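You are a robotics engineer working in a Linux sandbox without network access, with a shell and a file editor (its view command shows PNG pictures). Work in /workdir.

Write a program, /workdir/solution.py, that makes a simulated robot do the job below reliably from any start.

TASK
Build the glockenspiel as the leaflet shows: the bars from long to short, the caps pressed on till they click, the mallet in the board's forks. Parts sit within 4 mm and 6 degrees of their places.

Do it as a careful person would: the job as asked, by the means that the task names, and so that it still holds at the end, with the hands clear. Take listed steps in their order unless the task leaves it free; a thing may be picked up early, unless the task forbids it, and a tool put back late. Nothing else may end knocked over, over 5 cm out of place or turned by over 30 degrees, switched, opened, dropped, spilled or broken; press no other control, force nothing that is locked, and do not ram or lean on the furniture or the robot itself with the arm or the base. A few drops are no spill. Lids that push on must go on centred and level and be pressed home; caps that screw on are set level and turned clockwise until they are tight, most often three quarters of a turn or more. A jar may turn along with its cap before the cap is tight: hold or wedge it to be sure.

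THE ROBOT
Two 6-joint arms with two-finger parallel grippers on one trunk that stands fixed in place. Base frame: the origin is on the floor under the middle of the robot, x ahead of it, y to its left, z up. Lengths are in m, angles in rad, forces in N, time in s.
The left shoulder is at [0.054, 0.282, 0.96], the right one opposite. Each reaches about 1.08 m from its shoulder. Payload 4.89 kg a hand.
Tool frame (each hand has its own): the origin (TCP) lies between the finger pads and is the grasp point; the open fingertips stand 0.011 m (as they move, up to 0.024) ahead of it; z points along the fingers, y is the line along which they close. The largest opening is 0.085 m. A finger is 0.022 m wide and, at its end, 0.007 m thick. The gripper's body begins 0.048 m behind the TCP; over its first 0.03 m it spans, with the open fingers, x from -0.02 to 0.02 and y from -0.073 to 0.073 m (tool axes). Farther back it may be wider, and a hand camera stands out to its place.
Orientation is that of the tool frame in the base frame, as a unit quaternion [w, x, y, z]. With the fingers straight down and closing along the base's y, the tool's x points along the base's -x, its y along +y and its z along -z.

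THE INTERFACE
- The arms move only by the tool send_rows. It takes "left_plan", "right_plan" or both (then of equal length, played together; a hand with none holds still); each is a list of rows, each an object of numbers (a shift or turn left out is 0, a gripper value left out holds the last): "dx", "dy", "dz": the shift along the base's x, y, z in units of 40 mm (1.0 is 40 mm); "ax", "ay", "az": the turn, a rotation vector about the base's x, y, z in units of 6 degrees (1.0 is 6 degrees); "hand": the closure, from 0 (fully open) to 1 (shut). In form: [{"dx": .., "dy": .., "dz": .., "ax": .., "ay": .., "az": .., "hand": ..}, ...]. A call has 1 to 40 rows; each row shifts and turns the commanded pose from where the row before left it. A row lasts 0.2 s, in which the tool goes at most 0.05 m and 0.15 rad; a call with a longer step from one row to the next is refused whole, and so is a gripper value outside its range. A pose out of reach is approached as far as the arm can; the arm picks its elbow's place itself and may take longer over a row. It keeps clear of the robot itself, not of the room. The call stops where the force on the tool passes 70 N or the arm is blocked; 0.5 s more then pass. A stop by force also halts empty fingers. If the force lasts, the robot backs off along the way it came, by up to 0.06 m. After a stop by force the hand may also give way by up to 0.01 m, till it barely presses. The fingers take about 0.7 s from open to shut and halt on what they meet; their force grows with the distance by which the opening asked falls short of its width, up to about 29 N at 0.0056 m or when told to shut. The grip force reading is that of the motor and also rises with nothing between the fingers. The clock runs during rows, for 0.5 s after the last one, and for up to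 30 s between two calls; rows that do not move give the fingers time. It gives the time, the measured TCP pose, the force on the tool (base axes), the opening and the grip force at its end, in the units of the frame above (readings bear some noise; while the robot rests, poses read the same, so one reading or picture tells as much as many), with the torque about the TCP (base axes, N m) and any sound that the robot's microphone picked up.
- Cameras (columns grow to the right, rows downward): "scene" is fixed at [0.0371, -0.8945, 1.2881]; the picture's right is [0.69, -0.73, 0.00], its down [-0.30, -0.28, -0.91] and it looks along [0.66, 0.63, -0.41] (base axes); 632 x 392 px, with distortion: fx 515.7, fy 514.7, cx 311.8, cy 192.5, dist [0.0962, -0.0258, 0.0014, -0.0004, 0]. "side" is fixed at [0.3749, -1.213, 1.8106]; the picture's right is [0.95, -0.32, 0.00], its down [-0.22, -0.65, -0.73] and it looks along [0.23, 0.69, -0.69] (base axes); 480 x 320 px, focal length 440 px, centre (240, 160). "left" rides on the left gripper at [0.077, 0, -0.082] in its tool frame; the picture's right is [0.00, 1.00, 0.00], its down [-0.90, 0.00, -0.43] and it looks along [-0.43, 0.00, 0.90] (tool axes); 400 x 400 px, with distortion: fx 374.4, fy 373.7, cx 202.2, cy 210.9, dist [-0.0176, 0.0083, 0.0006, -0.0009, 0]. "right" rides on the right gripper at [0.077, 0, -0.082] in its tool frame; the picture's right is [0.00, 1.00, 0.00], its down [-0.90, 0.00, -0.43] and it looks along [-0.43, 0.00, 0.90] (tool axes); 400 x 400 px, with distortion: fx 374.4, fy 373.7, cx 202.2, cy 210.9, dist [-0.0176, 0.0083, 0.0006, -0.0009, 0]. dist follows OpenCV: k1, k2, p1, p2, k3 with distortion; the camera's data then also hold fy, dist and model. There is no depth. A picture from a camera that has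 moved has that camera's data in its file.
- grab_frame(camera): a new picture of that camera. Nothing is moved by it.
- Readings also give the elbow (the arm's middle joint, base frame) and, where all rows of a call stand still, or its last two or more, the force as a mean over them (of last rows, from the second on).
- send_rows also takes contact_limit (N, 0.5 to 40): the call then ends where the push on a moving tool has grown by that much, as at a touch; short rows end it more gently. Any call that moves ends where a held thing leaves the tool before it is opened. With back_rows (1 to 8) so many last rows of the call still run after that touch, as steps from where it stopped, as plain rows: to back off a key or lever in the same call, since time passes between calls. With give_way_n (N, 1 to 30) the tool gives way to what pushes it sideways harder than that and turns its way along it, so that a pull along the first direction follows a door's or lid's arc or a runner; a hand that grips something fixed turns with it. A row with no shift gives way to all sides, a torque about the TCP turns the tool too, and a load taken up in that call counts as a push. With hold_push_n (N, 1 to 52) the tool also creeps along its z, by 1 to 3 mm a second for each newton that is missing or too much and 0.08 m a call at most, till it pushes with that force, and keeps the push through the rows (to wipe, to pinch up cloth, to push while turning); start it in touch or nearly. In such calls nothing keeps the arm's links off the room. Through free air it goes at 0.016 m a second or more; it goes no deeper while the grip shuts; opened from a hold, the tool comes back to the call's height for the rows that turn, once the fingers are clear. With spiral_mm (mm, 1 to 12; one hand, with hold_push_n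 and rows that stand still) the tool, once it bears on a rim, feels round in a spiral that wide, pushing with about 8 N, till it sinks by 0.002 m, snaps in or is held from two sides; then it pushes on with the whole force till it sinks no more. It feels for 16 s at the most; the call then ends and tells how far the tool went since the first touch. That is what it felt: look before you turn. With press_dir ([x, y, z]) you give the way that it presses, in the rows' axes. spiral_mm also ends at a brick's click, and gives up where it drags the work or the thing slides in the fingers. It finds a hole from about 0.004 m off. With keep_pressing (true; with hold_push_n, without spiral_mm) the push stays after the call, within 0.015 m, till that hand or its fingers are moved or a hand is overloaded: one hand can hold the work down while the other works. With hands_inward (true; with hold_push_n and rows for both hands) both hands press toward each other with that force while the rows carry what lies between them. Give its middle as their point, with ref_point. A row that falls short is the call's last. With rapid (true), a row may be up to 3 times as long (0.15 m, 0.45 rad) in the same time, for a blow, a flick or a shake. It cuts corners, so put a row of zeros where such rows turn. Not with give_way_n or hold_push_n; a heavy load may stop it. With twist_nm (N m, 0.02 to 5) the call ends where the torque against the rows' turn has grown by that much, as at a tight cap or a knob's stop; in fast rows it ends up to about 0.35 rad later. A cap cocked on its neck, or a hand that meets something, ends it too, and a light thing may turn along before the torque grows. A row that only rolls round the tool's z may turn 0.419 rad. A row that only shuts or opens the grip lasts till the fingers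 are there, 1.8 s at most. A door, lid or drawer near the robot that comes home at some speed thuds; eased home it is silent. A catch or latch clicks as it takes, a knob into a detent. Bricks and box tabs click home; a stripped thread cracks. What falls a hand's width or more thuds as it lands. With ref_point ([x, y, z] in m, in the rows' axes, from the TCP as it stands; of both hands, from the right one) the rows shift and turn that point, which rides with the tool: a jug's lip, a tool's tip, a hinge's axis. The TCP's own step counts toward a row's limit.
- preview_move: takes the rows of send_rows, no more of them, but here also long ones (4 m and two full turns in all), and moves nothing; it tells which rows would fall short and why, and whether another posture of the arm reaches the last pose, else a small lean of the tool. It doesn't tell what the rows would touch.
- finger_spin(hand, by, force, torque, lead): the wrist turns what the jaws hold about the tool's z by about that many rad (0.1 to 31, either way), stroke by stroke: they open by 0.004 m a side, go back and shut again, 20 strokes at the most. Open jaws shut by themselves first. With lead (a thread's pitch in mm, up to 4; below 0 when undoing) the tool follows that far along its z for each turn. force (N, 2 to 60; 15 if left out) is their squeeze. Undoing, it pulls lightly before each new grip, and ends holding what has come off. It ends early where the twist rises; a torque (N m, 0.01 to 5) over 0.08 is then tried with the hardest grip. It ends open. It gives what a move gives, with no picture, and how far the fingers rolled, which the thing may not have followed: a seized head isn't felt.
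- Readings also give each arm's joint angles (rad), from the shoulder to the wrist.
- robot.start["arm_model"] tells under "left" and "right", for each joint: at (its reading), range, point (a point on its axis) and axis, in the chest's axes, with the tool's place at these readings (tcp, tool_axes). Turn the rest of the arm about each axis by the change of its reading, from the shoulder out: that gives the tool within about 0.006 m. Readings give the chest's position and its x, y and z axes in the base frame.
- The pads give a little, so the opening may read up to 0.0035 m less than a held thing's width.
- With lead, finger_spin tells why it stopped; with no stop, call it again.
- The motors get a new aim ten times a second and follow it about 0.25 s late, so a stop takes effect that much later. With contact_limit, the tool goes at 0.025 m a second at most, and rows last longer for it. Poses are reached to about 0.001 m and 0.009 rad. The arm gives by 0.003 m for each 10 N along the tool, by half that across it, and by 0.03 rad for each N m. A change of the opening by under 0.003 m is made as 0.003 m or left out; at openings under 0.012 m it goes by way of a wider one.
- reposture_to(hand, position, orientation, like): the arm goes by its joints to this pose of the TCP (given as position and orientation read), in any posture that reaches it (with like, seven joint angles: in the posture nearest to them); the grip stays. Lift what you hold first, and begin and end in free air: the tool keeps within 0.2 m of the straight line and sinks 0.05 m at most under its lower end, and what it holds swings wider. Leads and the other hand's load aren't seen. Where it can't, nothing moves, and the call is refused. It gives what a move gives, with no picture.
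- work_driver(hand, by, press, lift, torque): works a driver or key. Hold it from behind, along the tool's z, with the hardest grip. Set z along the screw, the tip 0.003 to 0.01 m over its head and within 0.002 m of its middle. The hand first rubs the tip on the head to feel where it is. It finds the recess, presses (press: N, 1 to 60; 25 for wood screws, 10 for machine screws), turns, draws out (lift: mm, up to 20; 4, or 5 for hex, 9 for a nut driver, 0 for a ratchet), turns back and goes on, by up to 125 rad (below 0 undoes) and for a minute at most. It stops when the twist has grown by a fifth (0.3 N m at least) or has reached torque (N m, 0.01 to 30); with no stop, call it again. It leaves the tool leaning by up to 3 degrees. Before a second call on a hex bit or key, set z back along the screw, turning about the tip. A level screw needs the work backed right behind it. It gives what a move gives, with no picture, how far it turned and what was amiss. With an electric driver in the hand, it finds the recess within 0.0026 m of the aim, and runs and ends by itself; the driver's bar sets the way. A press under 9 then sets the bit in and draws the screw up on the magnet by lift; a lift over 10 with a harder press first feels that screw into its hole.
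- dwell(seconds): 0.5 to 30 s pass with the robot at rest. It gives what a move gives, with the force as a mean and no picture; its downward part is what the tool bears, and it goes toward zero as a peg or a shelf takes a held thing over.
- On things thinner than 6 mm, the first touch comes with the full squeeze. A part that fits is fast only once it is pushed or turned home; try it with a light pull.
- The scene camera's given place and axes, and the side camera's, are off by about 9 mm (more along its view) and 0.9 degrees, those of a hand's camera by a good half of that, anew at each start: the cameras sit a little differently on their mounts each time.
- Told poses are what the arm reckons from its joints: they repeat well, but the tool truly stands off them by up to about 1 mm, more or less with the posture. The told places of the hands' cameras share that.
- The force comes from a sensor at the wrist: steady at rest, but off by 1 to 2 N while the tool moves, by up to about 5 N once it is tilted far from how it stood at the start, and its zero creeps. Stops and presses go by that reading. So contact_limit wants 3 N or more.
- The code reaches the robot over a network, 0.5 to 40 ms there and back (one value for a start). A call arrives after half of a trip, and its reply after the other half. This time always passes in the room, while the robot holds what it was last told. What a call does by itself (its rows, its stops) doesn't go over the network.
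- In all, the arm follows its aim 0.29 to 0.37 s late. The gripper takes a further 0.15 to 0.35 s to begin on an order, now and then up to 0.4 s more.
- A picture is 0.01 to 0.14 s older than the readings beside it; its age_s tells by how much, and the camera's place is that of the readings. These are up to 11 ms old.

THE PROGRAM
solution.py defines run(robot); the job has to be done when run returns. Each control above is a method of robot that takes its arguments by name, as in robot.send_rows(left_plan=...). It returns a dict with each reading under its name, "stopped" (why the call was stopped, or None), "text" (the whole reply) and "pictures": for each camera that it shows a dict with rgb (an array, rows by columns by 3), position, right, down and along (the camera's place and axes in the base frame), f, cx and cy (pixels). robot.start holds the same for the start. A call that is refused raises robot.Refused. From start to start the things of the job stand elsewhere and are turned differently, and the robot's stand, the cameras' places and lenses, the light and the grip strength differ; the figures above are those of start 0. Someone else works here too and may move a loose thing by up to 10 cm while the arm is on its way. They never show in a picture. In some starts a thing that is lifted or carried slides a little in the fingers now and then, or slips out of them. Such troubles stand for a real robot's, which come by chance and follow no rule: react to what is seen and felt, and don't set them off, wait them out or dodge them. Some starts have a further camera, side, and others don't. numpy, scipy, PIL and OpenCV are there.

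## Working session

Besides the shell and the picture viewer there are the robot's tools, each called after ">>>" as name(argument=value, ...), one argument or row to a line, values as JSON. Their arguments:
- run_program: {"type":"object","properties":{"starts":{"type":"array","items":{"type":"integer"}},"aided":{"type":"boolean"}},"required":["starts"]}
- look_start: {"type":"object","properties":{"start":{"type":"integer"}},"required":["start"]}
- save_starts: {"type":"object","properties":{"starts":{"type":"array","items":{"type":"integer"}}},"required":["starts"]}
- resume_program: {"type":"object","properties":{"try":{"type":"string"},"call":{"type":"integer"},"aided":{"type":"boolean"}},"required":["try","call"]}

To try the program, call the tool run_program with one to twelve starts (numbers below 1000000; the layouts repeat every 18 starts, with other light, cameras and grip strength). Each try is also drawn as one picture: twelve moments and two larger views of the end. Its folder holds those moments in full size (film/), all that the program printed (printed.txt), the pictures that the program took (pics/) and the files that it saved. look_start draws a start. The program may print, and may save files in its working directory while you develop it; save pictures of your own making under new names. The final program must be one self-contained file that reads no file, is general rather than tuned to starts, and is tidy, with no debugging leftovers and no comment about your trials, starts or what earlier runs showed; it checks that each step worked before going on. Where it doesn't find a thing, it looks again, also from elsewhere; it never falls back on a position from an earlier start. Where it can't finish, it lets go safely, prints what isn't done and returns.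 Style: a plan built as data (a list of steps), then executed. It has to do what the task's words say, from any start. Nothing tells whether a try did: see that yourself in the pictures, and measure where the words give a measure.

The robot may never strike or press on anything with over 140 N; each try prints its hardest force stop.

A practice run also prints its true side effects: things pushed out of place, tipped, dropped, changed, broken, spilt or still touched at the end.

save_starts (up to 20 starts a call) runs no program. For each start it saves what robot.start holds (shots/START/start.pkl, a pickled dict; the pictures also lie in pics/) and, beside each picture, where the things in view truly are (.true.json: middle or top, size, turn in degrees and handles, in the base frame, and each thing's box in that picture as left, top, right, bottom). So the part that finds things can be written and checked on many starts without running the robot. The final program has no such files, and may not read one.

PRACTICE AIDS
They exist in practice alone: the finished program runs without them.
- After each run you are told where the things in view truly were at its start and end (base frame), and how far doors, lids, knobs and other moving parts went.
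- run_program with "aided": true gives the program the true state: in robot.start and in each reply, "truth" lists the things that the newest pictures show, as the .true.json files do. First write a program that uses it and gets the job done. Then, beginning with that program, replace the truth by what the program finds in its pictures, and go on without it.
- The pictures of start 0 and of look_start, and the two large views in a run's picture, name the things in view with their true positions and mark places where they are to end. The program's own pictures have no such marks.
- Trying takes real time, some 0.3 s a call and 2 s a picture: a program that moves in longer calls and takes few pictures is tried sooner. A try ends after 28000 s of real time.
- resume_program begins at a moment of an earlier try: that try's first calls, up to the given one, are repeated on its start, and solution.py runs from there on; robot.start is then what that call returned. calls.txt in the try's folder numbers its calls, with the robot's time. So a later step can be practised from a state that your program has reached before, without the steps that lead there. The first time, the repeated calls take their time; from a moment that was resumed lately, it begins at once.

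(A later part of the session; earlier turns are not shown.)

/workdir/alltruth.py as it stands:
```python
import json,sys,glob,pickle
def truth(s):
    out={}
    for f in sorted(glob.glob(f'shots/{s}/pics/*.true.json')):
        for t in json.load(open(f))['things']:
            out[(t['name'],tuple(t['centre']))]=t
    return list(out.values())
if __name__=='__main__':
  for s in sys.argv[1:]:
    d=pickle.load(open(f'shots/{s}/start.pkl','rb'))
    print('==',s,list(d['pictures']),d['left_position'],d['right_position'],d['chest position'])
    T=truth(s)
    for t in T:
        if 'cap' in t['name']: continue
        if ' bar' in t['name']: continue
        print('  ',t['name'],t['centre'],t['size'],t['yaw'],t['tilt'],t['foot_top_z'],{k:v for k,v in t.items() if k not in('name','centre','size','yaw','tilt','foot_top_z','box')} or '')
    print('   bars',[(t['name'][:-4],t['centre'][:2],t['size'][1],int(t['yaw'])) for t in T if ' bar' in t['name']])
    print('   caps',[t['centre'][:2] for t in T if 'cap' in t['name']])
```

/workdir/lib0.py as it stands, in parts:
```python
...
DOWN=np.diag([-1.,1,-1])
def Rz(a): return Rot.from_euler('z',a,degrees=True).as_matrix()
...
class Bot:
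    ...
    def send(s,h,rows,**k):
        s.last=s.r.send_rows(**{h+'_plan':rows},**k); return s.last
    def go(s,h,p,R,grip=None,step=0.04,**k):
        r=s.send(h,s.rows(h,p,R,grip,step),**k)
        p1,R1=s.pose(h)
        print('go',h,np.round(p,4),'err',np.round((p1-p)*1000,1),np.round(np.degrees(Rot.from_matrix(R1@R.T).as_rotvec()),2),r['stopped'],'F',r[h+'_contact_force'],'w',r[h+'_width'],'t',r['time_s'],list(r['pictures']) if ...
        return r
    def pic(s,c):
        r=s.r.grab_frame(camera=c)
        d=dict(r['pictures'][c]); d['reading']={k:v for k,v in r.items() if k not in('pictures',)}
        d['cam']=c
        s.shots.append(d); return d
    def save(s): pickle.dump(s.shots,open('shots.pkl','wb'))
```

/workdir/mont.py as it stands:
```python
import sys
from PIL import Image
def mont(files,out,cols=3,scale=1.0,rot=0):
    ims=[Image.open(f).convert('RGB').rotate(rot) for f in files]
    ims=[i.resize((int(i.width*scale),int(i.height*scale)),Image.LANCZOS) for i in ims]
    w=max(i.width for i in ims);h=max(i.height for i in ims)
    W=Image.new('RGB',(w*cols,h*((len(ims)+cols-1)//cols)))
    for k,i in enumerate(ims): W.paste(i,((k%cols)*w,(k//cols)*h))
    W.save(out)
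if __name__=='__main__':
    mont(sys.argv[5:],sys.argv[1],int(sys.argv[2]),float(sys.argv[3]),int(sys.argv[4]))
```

View /workdir/v/a.png

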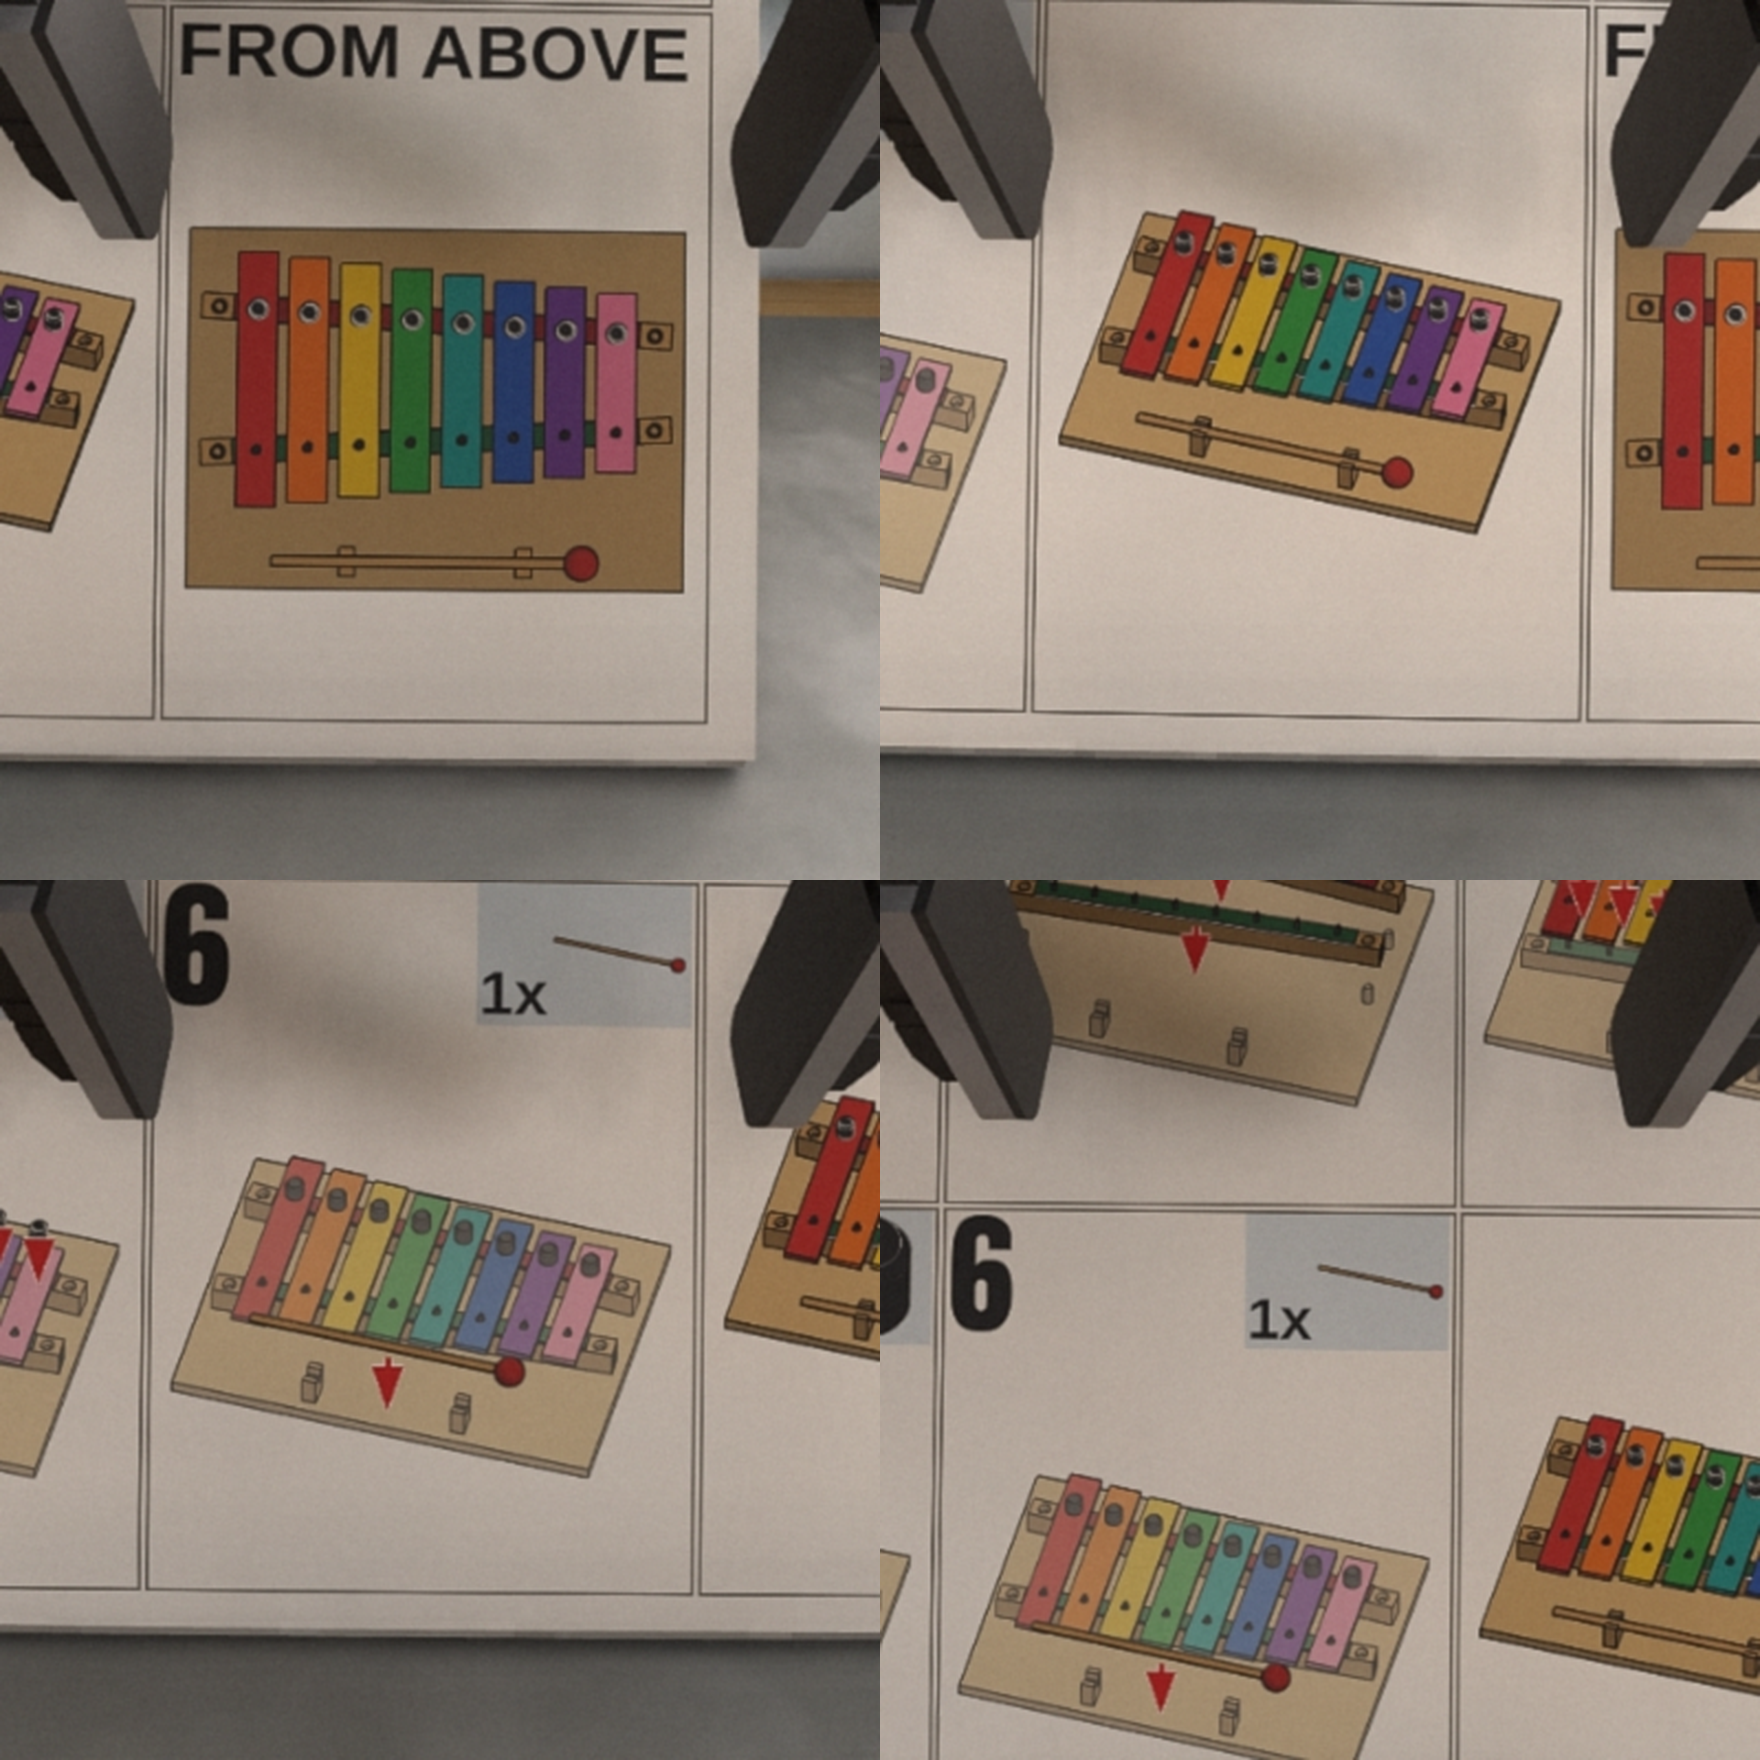

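```bash
cd /workdir; python3 - <<'E'
import pickle,numpy as np,cv2
S=pickle.load(open('runs/004_start0/shots.pkl','rb'))
d=S[1]
K=np.array([[d['f'],0,d['cx']],[0,d['fy'],d['cy']],[0,0,1]])
im=cv2.undistort(d['rgb'],K,np.array(d['dist']))
im=im[::-1,::-1]
src=np.float32([[191,227],[686,233],[684,592],[185,588]])/2.2-0.27
s=5
dst=np.float32([[0,0],[310,0],[310,225],[0,225]])*s+50
H=cv2.getPerspectiveTransform(src,dst)
o=cv2.warpPerspective(im,H,(310*s+100,225*s+100),flags=cv2.INTER_CUBIC)
for x in range(-150,151,10):
    X=int((x+155)*s+50); cv2.line(o,(X,0),(X,20),(0,0,0),1); 
    if x%50==0: cv2.putText(o,str(x),(X-15,35),0,0.5,(0,0,0))
cv2.imwrite('v/a.png',o[...,::-1])
pts={'pegBL':(219,305),'pegFL':(217,451),'pegBR':(656,335),'pegFR':(655,430),'redB':(258,309),'redF':(256,450),'pinkB':(616,333),'pinkF':(615,432),'forkL':(346,561),'forkR':(523,562),'head':(581,564),'tail':(271,560)}
for k,p in pts.items():
    q=cv2.perspectiveTransform(np.float32([[np.array(p)/2.2-0.27]]),H)[0,0]
    print(k,np.round((q[0]-50)/s-155,1),np.round(112.5-(q[1]-50)/s,1))
E
```

```text
pegBL -136.8 63.8
pegFL -136.6 -27.4
pegBR 136.5 48.0
pegFR 136.3 -11.6
redB -112.5 61.6
redF -112.4 -26.5
pinkB 111.4 49.0
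pinkF 111.2 -13.1
forkL -55.6 -95.0
forkR 54.4 -94.7
head 90.6 -95.6
tail -102.1 -94.7
```

View /workdir/v/a.png

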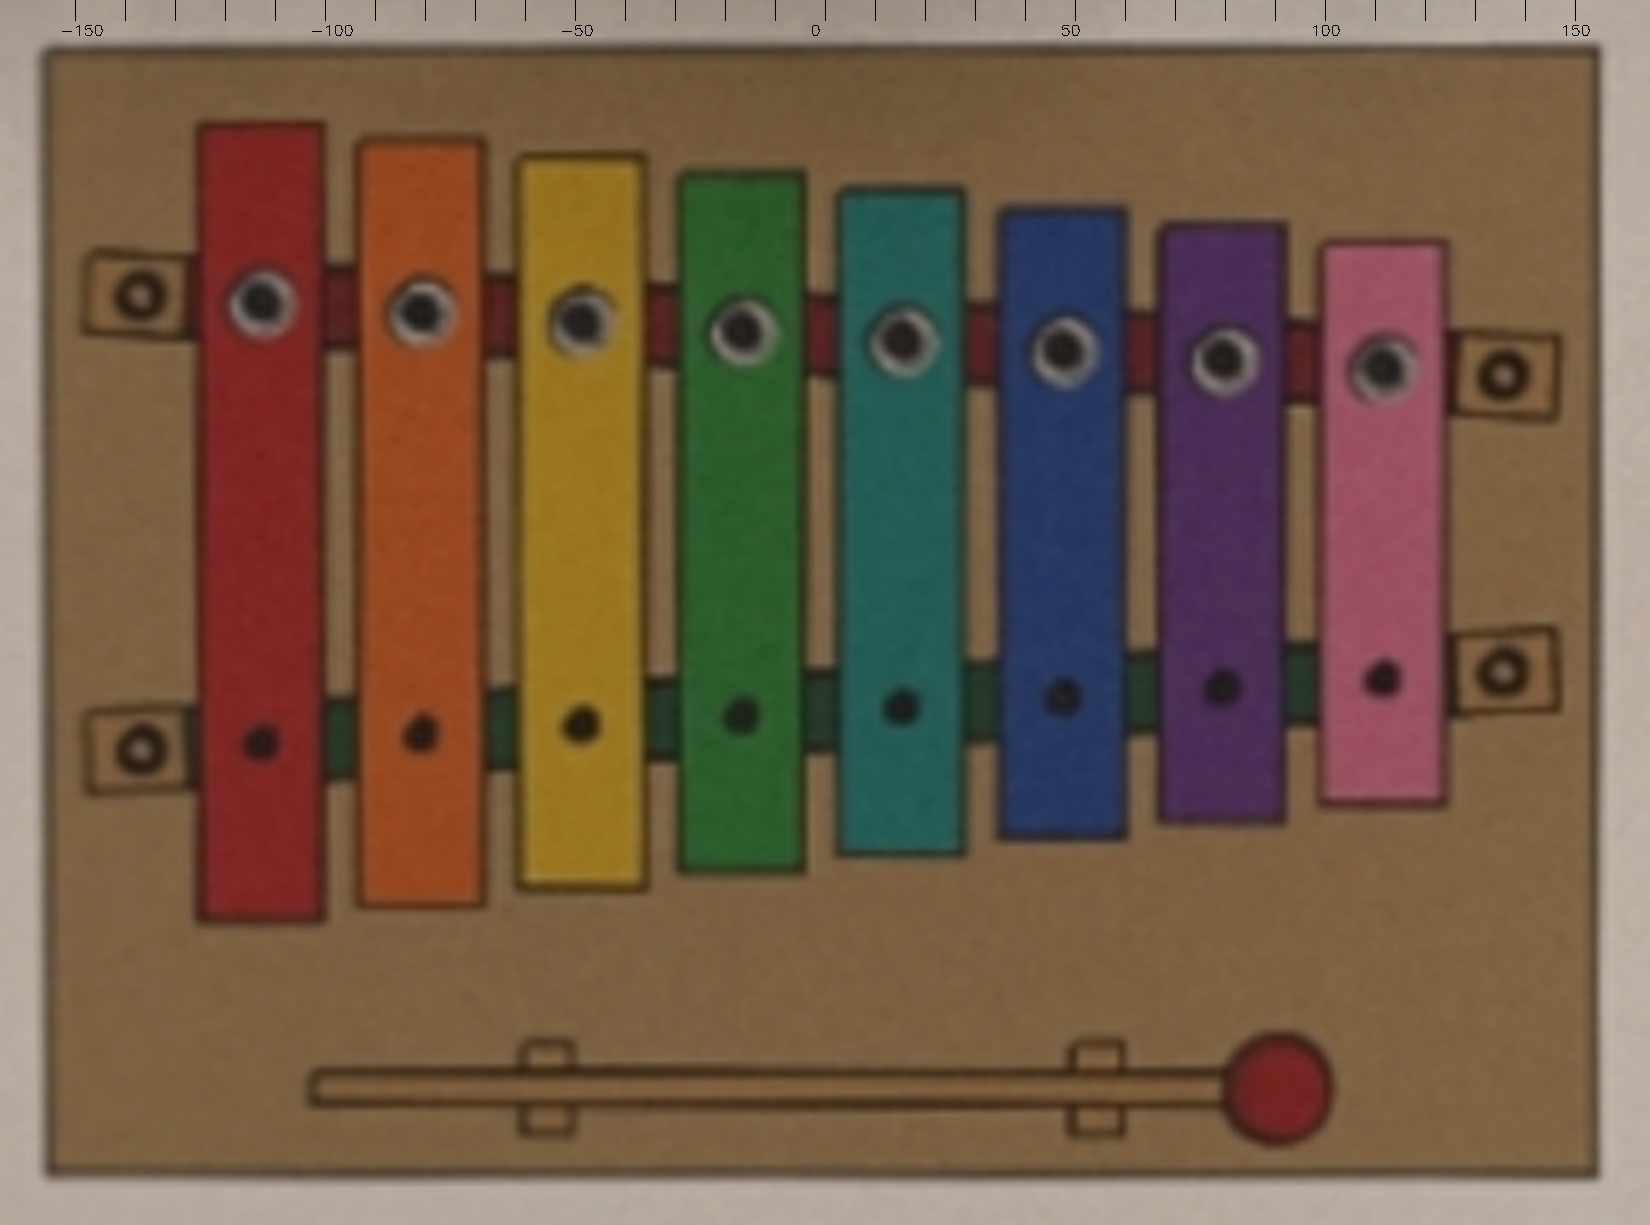

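```bash
cd /workdir; python3 - <<'E'
from PIL import Image
W=Image.new('RGB',(1760,1280))
for i,s in enumerate([9,17]):
    W.paste(Image.open(f'shots/{s}/pics/000_side.png').resize((960,640),Image.LANCZOS),(0,640*i))
    W.paste(Image.open(f'shots/{s}/pics/000_left.png'),(960,640*i))
    W.paste(Image.open(f'shots/{s}/pics/000_right.png'),(1360,640*i))
W.save('v/a.png')
E
```

```text
(no output)
```

View /workdir/v/a.png

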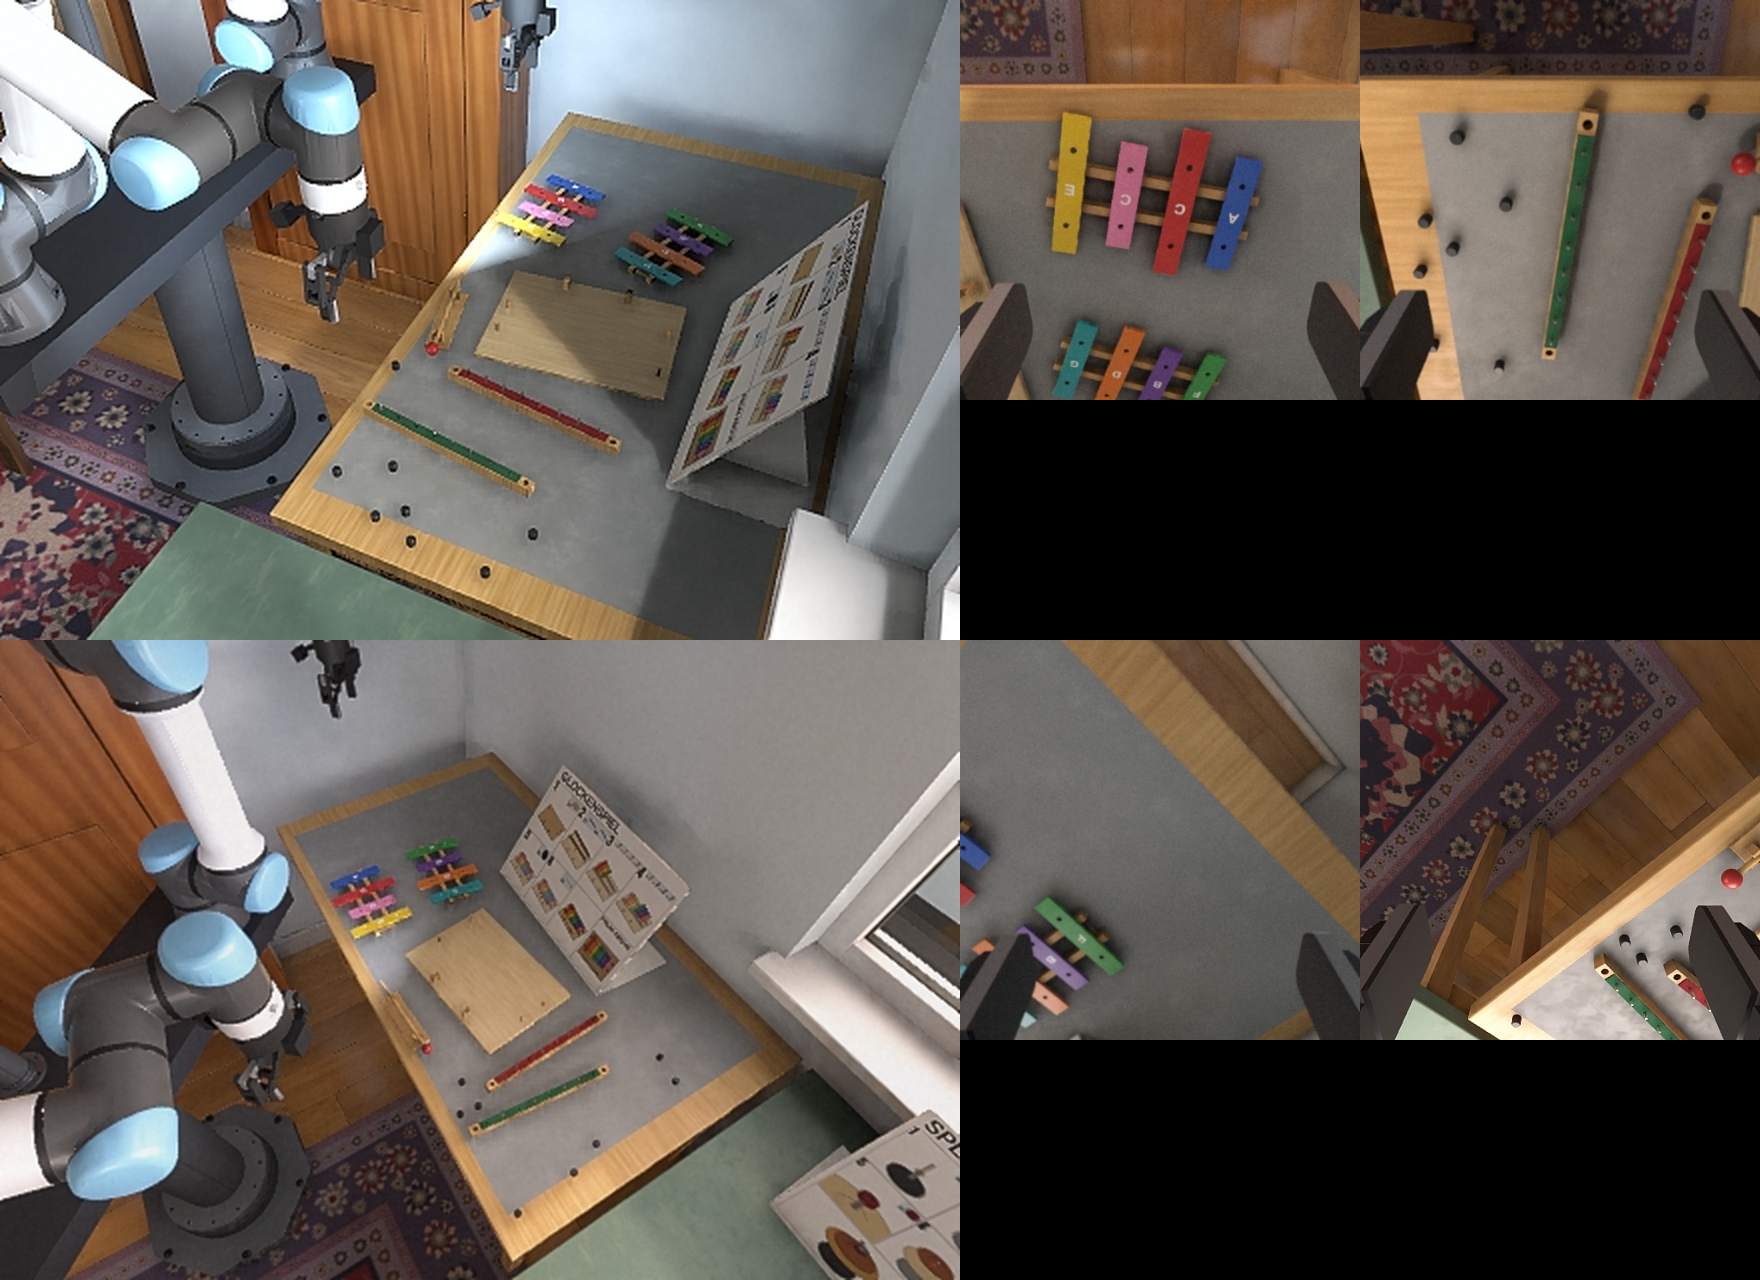

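>>> save_starts(
  starts=[18,27,35,45,22,33,1009,500003],
)

```text
shots/18: start.pkl, pics/000_scene.true.json, pics/000_right.true.json, pics/000_left.true.json, pics/000_side.true.json
shots/27: start.pkl, pics/000_scene.true.json, pics/000_right.true.json, pics/000_left.true.json, pics/000_side.true.json
shots/35: start.pkl, pics/000_scene.true.json, pics/000_right.true.json, pics/000_left.true.json, pics/000_side.true.json
shots/45: start.pkl, pics/000_scene.true.json, pics/000_right.true.json, pics/000_left.true.json, pics/000_side.true.json
shots/22: start.pkl, pics/000_scene.true.json, pics/000_right.true.json, pics/000_left.true.json, pics/000_side.true.json
shots/33: start.pkl, pics/000_scene.true.json, pics/000_right.true.json, pics/000_left.true.json, pics/000_side.true.json
shots/1009: start.pkl, pics/000_scene.true.json, pics/000_right.true.json, pics/000_left.true.json, pics/000_side.true.json
shots/500003: start.pkl, pics/000_scene.true.json, pics/000_right.true.json, pics/000_left.true.json, pics/000_side.true.json
```

```bash
cd /workdir; python3 alltruth.py 18 27 35 45 22 33 1009 500003 | grep -v bars
```

```text
== 18 ['scene', 'right', 'left', 'side'] [0.632, 0.2555, 1.0585] [0.628, -0.2685, 0.9677] [-0.0001, -0.0001, 0.9599]
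   glockenspiel board [0.827, -0.09, 0.735] [0.31, 0.225, 0.031] -93.0 0 [0.72, 0.751] 
   red felted rail [0.769, -0.329, 0.739] [0.294, 0.016, 0.038] -178.0 0 [0.72, 0.758] 
   green felted rail [0.881, -0.572, 0.736] [0.294, 0.016, 0.032] -76.0 0 [0.72, 0.752] 
   mallet [0.662, -0.013, 0.741] [0.204, 0.022, 0.022] -96.0 9 [0.729, 0.754] 
   caps [[0.677, -0.386], [0.758, -0.42], [0.813, -0.366], [0.723, -0.387]]
== 27 ['scene', 'right', 'left', 'side'] [0.7023, 0.2745, 0.9867] [0.5569, -0.229, 0.9593] [-0.0001, -0.0, 0.9599]
   glockenspiel board [0.877, -0.016, 0.735] [0.31, 0.225, 0.031] -175.0 0 [0.72, 0.751] 
   red felted rail [0.861, -0.215, 0.739] [0.294, 0.016, 0.038] -8.0 0 [0.72, 0.758] 
   green felted rail [0.773, -0.334, 0.736] [0.294, 0.016, 0.032] 172.0 0 [0.72, 0.752] 
   mallet [0.656, -0.082, 0.741] [0.204, 0.022, 0.022] -79.0 9 [0.729, 0.754] 
   caps [[0.773, -0.453], [0.802, -0.492], [0.74, -0.477], [0.946, -0.416]]
== 35 ['scene', 'right', 'left', 'side'] [0.1653, 0.8048, 1.0642] [0.4683, 0.075, 1.0285] [0.0001, -0.0001, 0.96]
   glockenspiel board [0.66, 0.467, 0.735] [0.31, 0.225, 0.031] -38.0 0 [0.72, 0.751] 
   red felted rail [0.826, 0.32, 0.739] [0.294, 0.016, 0.038] 47.0 0 [0.72, 0.758] 
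   green felted rail [0.831, 0.216, 0.736] [0.294, 0.016, 0.032] 39.0 0 [0.72, 0.752] 
   mallet [0.524, 0.318, 0.741] [0.204, 0.022, 0.022] -41.0 9 [0.729, 0.754] 
   caps [[0.718, 0.177], [0.676, 0.215], [0.943, 0.163], [0.83, 0.015]]
== 45 ['scene', 'right', 'left', 'side'] [0.5862, 0.221, 1.0181] [0.5567, -0.2591, 0.9768] [0.0, -0.0, 0.9599]
   glockenspiel board [0.877, -0.016, 0.735] [0.31, 0.225, 0.031] -175.0 0 [0.72, 0.751] 
   red felted rail [0.861, -0.215, 0.739] [0.294, 0.016, 0.038] -8.0 0 [0.72, 0.758] 
   green felted rail [0.773, -0.334, 0.736] [0.294, 0.016, 0.032] 172.0 0 [0.72, 0.752] 
   mallet [0.656, -0.082, 0.741] [0.204, 0.022, 0.022] -79.0 9 [0.729, 0.754] 
   caps [[0.773, -0.453], [0.802, -0.492], [0.74, -0.477], [0.946, -0.416]]
== 22 ['scene', 'right', 'left', 'side'] [0.5326, 0.1758, 1.0506] [0.6025, -0.2382, 0.9622] [-0.0001, 0.0, 0.9598]
   glockenspiel board [0.856, -0.088, 0.735] [0.31, 0.225, 0.031] 90.0 0 [0.72, 0.751] 
   red felted rail [0.821, -0.284, 0.739] [0.294, 0.016, 0.038] 2.0 0 [0.72, 0.758] 
   green felted rail [0.965, -0.393, 0.736] [0.294, 0.016, 0.032] -1.0 0 [0.72, 0.752] 
   mallet [0.679, -0.019, 0.741] [0.204, 0.022, 0.022] -74.0 9 [0.729, 0.754] 
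   caps [[0.668, -0.334], [0.789, -0.383], [0.832, -0.428], [0.694, -0.187]]
== 33 ['scene', 'right', 'left', 'side'] [0.5341, 0.1723, 0.9765] [0.704, -0.371, 0.9957] [-0.0, 0.0001, 0.96]
   glockenspiel board [0.882, -0.096, 0.735] [0.31, 0.225, 0.031] -105.0 0 [0.72, 0.751] 
   red felted rail [0.805, -0.323, 0.739] [0.294, 0.016, 0.038] -2.0 0 [0.72, 0.758] 
   green felted rail [0.849, -0.373, 0.736] [0.294, 0.016, 0.032] 2.0 0 [0.72, 0.752] 
   mallet [0.676, -0.18, 0.741] [0.204, 0.022, 0.022] -98.0 9 [0.729, 0.754] 
   caps [[0.696, -0.417], [0.653, -0.375], [0.729, -0.471], [0.633, -0.318]]
== 1009 ['scene', 'right', 'left', 'side'] [0.5076, 0.2385, 1.0443] [0.585, -0.2218, 1.0524] [-0.0001, 0.0001, 0.96]
   glockenspiel board [0.801, 0.017, 0.735] [0.31, 0.225, 0.031] -85.0 0 [0.72, 0.751] 
   red felted rail [0.739, -0.225, 0.739] [0.294, 0.016, 0.038] -3.0 0 [0.72, 0.758] 
   green felted rail [0.845, -0.268, 0.736] [0.294, 0.016, 0.032] 2.0 0 [0.72, 0.752] 
   mallet [0.623, 0.0, 0.741] [0.204, 0.022, 0.022] -86.0 9 [0.729, 0.754] 
   caps [[0.79, -0.182], [0.777, -0.342], [0.96, -0.37], [0.821, -0.364]]
== 500003 ['scene', 'right', 'left', 'side'] [0.4284, 0.4846, 1.0414] [0.4668, 0.0842, 1.0413] [0.0002, 0.0, 0.9601]
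   glockenspiel board [0.66, 0.467, 0.735] [0.31, 0.225, 0.031] -38.0 0 [0.72, 0.751] 
   red felted rail [0.826, 0.32, 0.739] [0.294, 0.016, 0.038] 47.0 0 [0.72, 0.758] 
   green felted rail [0.831, 0.216, 0.736] [0.294, 0.016, 0.032] 39.0 0 [0.72, 0.752] 
   mallet [0.524, 0.318, 0.741] [0.204, 0.022, 0.022] -41.0 9 [0.729, 0.754] 
   caps [[0.718, 0.177], [0.676, 0.215], [0.943, 0.163], [0.83, 0.015]]
```

```bash
cd /workdir; cat lib0.py > solution.py; cat >> solution.py <<'E'
def run(robot):
    b=Bot(robot)
    h='right'
    P=np.array([0.70,-0.46,0.80])
    b.go(h,P,DOWN)
    for i in range(4): b.go(h,P,DOWN)
    for i in range(3):
        r=b.send(h,[{'dx':0}]); print('zero',r[h+'_position'],r[h+'_orientation'])
    for i in range(4):
        r=b.send(h,[{'dx':0.005}]); print('0.2mm',r[h+'_position'],r[h+'_orientation'])
    for i in range(4):
        r=b.send(h,[{'dx':0.025}]); print('1mm',r[h+'_position'],r[h+'_orientation'])
    for i in range(4):
        r=b.send(h,[{'dz':-0.25}]); print('10mm',r[h+'_position'],r[h+'_orientation'])
    for i in range(3):
        r=b.send(h,[{'dz':0.25}],contact_limit=5); print('10mm cl',r[h+'_position'],r[h+'_orientation'])
    for i in range(3):
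        r=b.send(h,[{'dz':0.1},{'dz':0},{'dz':0},{'dz':0}]); print('4mm+wait',r[h+'_position'],r[h+'_orientation'])
    P=np.array([0.85,-0.09,0.76])
    b.go(h,P+[0,0,0.06],DOWN)
    for g in [0,0.3,0.5,0.6,0.7,0.8,0.9,1.0]:
        r=b.send(h,[{'hand':g}]); print('hand',g,r[h+'_width'],r[h+'_gripper_force'],r[h+'_position'],r['time_s'])
        b.go(h,P,DOWN)
        r=b.send(h,[{'dz':-0.025}]*30,contact_limit=3); print(' touch',r[h+'_position'],r[h+'_contact_force'],r['stopped'],r['time_s'])
        if g in (0,0.7,1.0): b.pic(h)
        b.go(h,P,DOWN)
    print(r['text'])
    b.go(h,[0.45,-0.5,1.0],Rz(45)@DOWN,0.7); b.pic('scene'); b.pic(h)
    b.go(h,[0.30,-0.65,1.05],Rz(-45)@DOWN); b.pic('scene')
    print(robot.preview_move(right_plan=[{'dx':20}]))
    b.save()
E
```

```text
(no output)
```

>>> run_program(
  starts=[0],
)

```text
start 0: the program ran to its end; ended at 85 s after 68 calls; force stops 0; side effects: none; picture: runs/006_start0/film.png
truly, at the start (base frame, m): glockenspiel board middle [0.827, -0.09, 0.735], turned -93.0 degrees; red felted rail middle [0.769, -0.329, 0.739], turned -178.0 degrees; green felted rail middle [0.881, -0.572, 0.736], turned -76.0 degrees; red bar middle [0.717, 0.245, 0.734], turned -98.0 degrees; orange bar middle [0.97, 0.206, 0.734], turned -90.0 degrees; yellow bar middle [0.701, 0.136, 0.734], turned -98.0 degrees; green bar middle [0.97, 0.316, 0.734], turned -90.0 degrees; teal bar middle [0.97, 0.151, 0.734], turned -90.0 degrees; blue bar middle [0.725, 0.299, 0.734], turned -98.0 degrees; purple bar middle [0.97, 0.261, 0.734], turned -90.0 degrees; pink bar middle [0.709, 0.19, 0.734], turned -98.0 degrees; mallet middle [0.662, -0.013, 0.741], turned -96.0 degrees; pin cap middle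 [0.677, -0.386, 0.726], turned -179.0 degrees; pin cap middle [0.758, -0.42, 0.726], turned -43.0 degrees; pin cap middle [0.813, -0.366, 0.726], turned -170.0 degrees; pin cap middle [0.723, -0.387, 0.726], turned 35.0 degrees
truly, at the end (base frame, m): glockenspiel board middle [0.827, -0.09, 0.735], turned -93.0 degrees; red felted rail middle [0.769, -0.329, 0.739], turned -178.0 degrees; green felted rail middle [0.881, -0.572, 0.736], turned -76.0 degrees; red bar middle [0.717, 0.245, 0.734], turned -98.0 degrees; orange bar middle [0.97, 0.206, 0.734], turned -90.0 degrees; yellow bar middle [0.701, 0.136, 0.734], turned -98.0 degrees; green bar middle [0.97, 0.316, 0.734], turned -90.0 degrees; teal bar middle [0.97, 0.151, 0.734], turned -90.0 degrees; blue bar middle [0.725, 0.299, 0.734], turned -98.0 degrees; purple bar middle [0.97, 0.261, 0.734], turned -90.0 degrees; pink bar middle [0.709, 0.19, 0.734], turned -98.0 degrees; mallet middle [0.662, -0.013, 0.741], turned -96.0 degrees; pin cap middle [0.677, -0.386, 0.726], turned -179.0 degrees; pin cap middle [0.758, -0.42, 0.726], turned -43.0 degrees; pin cap middle [0.813, -0.366, 0.726], turned -170.0 degrees; pin cap middle [0.723, -0.387, 0.726], turned 35.0 degrees
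0.0088 0.1 [0.8498, -0.09, 0.7604] 68.1
go right [ 0.85 -0.09  0.76] err [ 0.   0.3 -0.5] [0. 0. 0.] None F [-0.6, 0.4, -0.1] w 0.0088 t 69.0 None
 touch [0.8501, -0.0897, 0.7531] [-0.3, 0.2, 1.2] stopped in row 10 (right hand): the force on the tool changed by as much as was asked; the commanded pose now lies on the row's line, as far along as the tool got 71.5
go right [ 0.85 -0.09  0.76] err [-0.1  0.2 -0.2] [0. 0. 0.] None F [-0.3, 0.1, -0.3] w 0.0088 t 72.3 None
hand 1.0 0.0 23.2 [0.8504, -0.0902, 0.7601] 73.6
go right [ 0.85 -0.09  0.76] err [ 0.4 -0.3  0.1] [0. 0. 0.] None F [-0.5, -0.2, -0.1] w 0.0 t 74.4 None
 touch [0.8496, -0.0904, 0.7529] [-0.3, 0.2, 0.4] stopped in row 10 (right hand): the force on the tool changed by as much as was asked; the commanded pose now lies on the row's line, as far along as the tool got 77.0
go right [ 0.85 -0.09  0.76] err [0.1 0.2 0.1] [0. 0. 0.] None F [-0.3, 0.0, -0.3] w 0.0 t 77.9 None
time_s: 77.0
left_position: [0.677, 0.2608, 1.0462]
left_orientation: [0.0, -0.001, 1.0, 0.0]
left_contact_force: [-0.1, 0.5, 0.0]
left_ft_torque: [-0.09, -0.01, -0.03]
left_width: 0.0851
left_gripper_force: 0.1
left_joint angles: [0.04, 0.332, 0.0, 1.429, 1.759, 1.569, 0.042]
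left_elbow: [0.198, 0.407, 1.3619]
right_position: [0.8496, -0.0904, 0.7529]
right_orientation: [0.0, 0.0, 1.0, 0.0]
right_contact_force: [-0.3, 0.2, 0.4]
right_ft_torque: [-0.04, -0.07, 0.01]
right_width: 0.0
right_gripper_force: 18.9
right_joint angles: [0.237, 1.121, 0.0, 0.841, 1.963, 1.571, 0.237]
right_elbow: [0.43, -0.3231, 1.145]
right joints allow a turn about the tool's z of: [2.793, -3.142]
chest position: [-0.0, 0.0, 0.96]
chest axes: [[1.0, 0.0, 0.0], [0.0, 1.0, 0.0], [0.0, 0.0, 1.0]]
stopped in row 10 (right hand): the force on the tool changed by as much as was asked; the commanded pose now lies on the row's line, as far along as the tool got
go right [ 0.45 -0.5   1.  ] err [-0.1  0.3 -0.6] [ 0.03 -0.36 -0.33] None F [-0.3, 0.7, -0.6] w 0.0259 t 81.9 None
go right [ 0.3  -0.65  1.05] err [ 0.5 -0.1  0.6] [0.26 0.02 0.08] None F [-0.4, 0.4, -0.3] w 0.0259 t 85.2 None
{'stopped': None, 'text': 'right hand would fall short: row 1 (row 1: joint 3 at its end (1 is at the shoulder); short by 0.215 m and 0.0 rad; no clear posture reaches the last pose from here)', 'right hand would fall short': 'row 1 (row 1: joint 3 at its end (1 is at the shoulder); short by 0.215 m and 0.0 rad; no clear posture reaches the last pose from here)', 'pictures': {}}
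```

```bash
cd /workdir; cut -c1-150 runs/006_start0/printed.txt | head -56; F=($(ls runs/006_start0/pics/*.png | grep -v 000_)); echo ${F[@]}; python3 mont.py v/a.png 3 1 0 ${F[@]}
```

```text
go right [ 0.7  -0.46  0.8 ] err [ 0.2  0.2 -0.5] [0.11 0.11 0.  ] None F [-0.2, 0.1, 0.4] w 0.0851 t 2.5 None
go right [ 0.7  -0.46  0.8 ] err [ 0.1  0.2 -0.4] [0. 0. 0.] None F [-0.1, 0.0, 0.4] w 0.0851 t 3.4 None
go right [ 0.7  -0.46  0.8 ] err [-0.1  0.2  0.8] [0. 0. 0.] None F [-0.3, 0.3, 0.1] w 0.0851 t 4.2 None
go right [ 0.7  -0.46  0.8 ] err [-0.2  0.4 -0.2] [0. 0. 0.] None F [-0.3, 0.1, 0.2] w 0.0851 t 5.1 None
go right [ 0.7  -0.46  0.8 ] err [ 0.8 -0.3 -0.6] [0. 0. 0.] None F [-0.3, 0.1, 0.2] w 0.0851 t 6.0 None
zero [0.7008, -0.4603, 0.7995] [0.0, 0.0, 1.0, 0.0]
zero [0.7008, -0.4603, 0.7995] [0.0, 0.0, 1.0, 0.0]
zero [0.7008, -0.4603, 0.7995] [0.0, 0.0, 1.0, 0.0]
0.2mm [0.7008, -0.4603, 0.7995] [0.0, 0.0, 1.0, 0.0]
0.2mm [0.7008, -0.4603, 0.7995] [0.0, 0.0, 1.0, 0.0]
0.2mm [0.7008, -0.4603, 0.7995] [0.0, 0.0, 1.0, 0.0]
0.2mm [0.7008, -0.4603, 0.7995] [0.0, 0.0, 1.0, 0.0]
1mm [0.7022, -0.4603, 0.7998] [0.0, 0.0, 1.0, 0.0]
1mm [0.7032, -0.4602, 0.7998] [0.0, 0.0, 1.0, 0.0]
1mm [0.7045, -0.4605, 0.7999] [0.0, 0.0, 1.0, 0.0]
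1mm [0.7044, -0.4605, 0.7998] [0.0, 0.0, 1.0, 0.0]
10mm [0.7048, -0.4606, 0.7903] [0.0, 0.0, 1.0, 0.0]
10mm [0.7048, -0.4604, 0.7805] [0.0, 0.0, 1.0, 0.0]
10mm [0.7049, -0.4604, 0.7698] [0.0, 0.0, 1.0, 0.0]
10mm [0.7049, -0.4604, 0.76] [0.0, 0.0, 1.0, 0.0]
10mm cl [0.7045, -0.4605, 0.7698] [0.0, 0.0, 1.0, 0.0]
10mm cl [0.7044, -0.4604, 0.7798] [0.0, 0.0, 1.0, 0.0]
10mm cl [0.7046, -0.4604, 0.7901] [0.0, 0.0, 1.0, 0.0]
4mm+wait [0.7046, -0.4604, 0.7942] [0.0, 0.0, 1.0, 0.0]
4mm+wait [0.7045, -0.4604, 0.7983] [0.0, 0.0, 1.0, 0.0]
4mm+wait [0.7046, -0.4603, 0.8023] [0.0, 0.0, 1.0, 0.0]
go right [ 0.85 -0.09  0.82] err [-0.6 -0.2 -0.5] [-0.11  0.11  0.  ] None F [-0.7, 0.0, 0.0] w 0.0851 t 29.1 None
hand 0 0.0851 0.0 [0.8497, -0.0907, 0.8196] 30.0
go right [ 0.85 -0.09  0.76] err [-0.1  0.7  0.3] [0. 0. 0.] None F [-0.2, 0.1, 0.6] w 0.0851 t 31.1 None
 touch [0.8498, -0.0896, 0.7398] [0.0, 0.2, 0.8] stopped in row 25 (right hand): the force on the tool changed by as much as was asked; the commanded 
go right [ 0.85 -0.09  0.76] err [ 0.4 -0.3 -0.5] [0. 0. 0.] None F [-0.1, 0.0, -0.3] w 0.0851 t 37.4 None
hand 0.3 0.0592 0.0 [0.8504, -0.0903, 0.7597] 38.9
go right [ 0.85 -0.09  0.76] err [-0.3  0.4 -0.1] [0. 0. 0.] None F [-0.2, 0.1, -0.4] w 0.0592 t 39.7 None
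 touch [0.8499, -0.0896, 0.7479] [-0.1, 0.0, 1.0] stopped in row 15 (right hand): the force on the tool changed by as much as was asked; the commanded
go right [ 0.85 -0.09  0.76] err [-0.3  0.4  0.1] [0. 0. 0.] None F [-0.2, 0.3, -0.4] w 0.0592 t 44.1 None
hand 0.5 0.0423 0.1 [0.8504, -0.0903, 0.76] 45.4
go right [ 0.85 -0.09  0.76] err [-0.2  0.3  0.3] [0. 0. 0.] None F [-0.4, 0.2, -0.1] w 0.0423 t 46.2 None
 touch [0.85, -0.0897, 0.751] [0.0, -0.1, 1.0] stopped in row 13 (right hand): the force on the tool changed by as much as was asked; the commanded po
go right [ 0.85 -0.09  0.76] err [-0.7 -0.1  0. ] [0. 0. 0.] None F [-0.4, -0.1, -0.6] w 0.0423 t 50.1 None
hand 0.6 0.0343 0.1 [0.8494, -0.0901, 0.7601] 51.4
go right [ 0.85 -0.09  0.76] err [0.6 0.1 0.2] [0. 0. 0.] None F [-0.1, 0.3, -0.5] w 0.0343 t 52.2 None
 touch [0.8505, -0.0902, 0.752] [-0.2, 0.1, 0.5] stopped in row 11 (right hand): the force on the tool changed by as much as was asked; the commanded 
go right [ 0.85 -0.09  0.76] err [-0.3  0.2 -0.2] [0. 0. 0.] None F [-0.2, 0.1, -0.5] w 0.0343 t 55.9 None
hand 0.7 0.0252 0.1 [0.8498, -0.0898, 0.7599] 57.1
go right [ 0.85 -0.09  0.76] err [-0.2  0.2 -0.1] [0. 0. 0.] None F [-0.2, 0.0, -0.2] w 0.0252 t 58.0 None
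 touch [0.8498, -0.0895, 0.7527] [-0.1, 0.1, 0.8] stopped in row 10 (right hand): the force on the tool changed by as much as was asked; the commanded
go right [ 0.85 -0.09  0.76] err [ 0.6 -0.5  0.2] [0. 0. 0.] None F [-0.3, 0.1, -0.5] w 0.0252 t 61.3 None
hand 0.8 0.0171 0.0 [0.8505, -0.0905, 0.7603] 62.6
go right [ 0.85 -0.09  0.76] err [0.  0.2 0.1] [0. 0. 0.] None F [-0.1, -0.1, -0.1] w 0.0171 t 63.5 None
 touch [0.8499, -0.0899, 0.753] [-0.1, -0.1, 0.8] stopped in row 10 (right hand): the force on the tool changed by as much as was asked; the commanded
go right [ 0.85 -0.09  0.76] err [-0.2  0.   0.4] [0. 0. 0.] None F [-0.3, 0.2, -0.5] w 0.0171 t 66.9 None
hand 0.9 0.0088 0.1 [0.8498, -0.09, 0.7604] 68.1
go right [ 0.85 -0.09  0.76] err [ 0.   0.3 -0.5] [0. 0. 0.] None F [-0.6, 0.4, -0.1] w 0.0088 t 69.0 None
 touch [0.8501, -0.0897, 0.7531] [-0.3, 0.2, 1.2] stopped in row 10 (right hand): the force on the tool changed by as much as was asked; the commanded
go right [ 0.85 -0.09  0.76] err [-0.1  0.2 -0.2] [0. 0. 0.] None F [-0.3, 0.1, -0.3] w 0.0088 t 72.3 None
hand 1.0 0.0 23.2 [0.8504, -0.0902, 0.7601] 73.6
runs/006_start0/pics/037_right.png runs/006_start0/pics/058_right.png runs/006_start0/pics/074_right.png runs/006_start0/pics/077_scene.png runs/006_start0/pics/078_right.png runs/006_start0/pics/080_scene.png
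```

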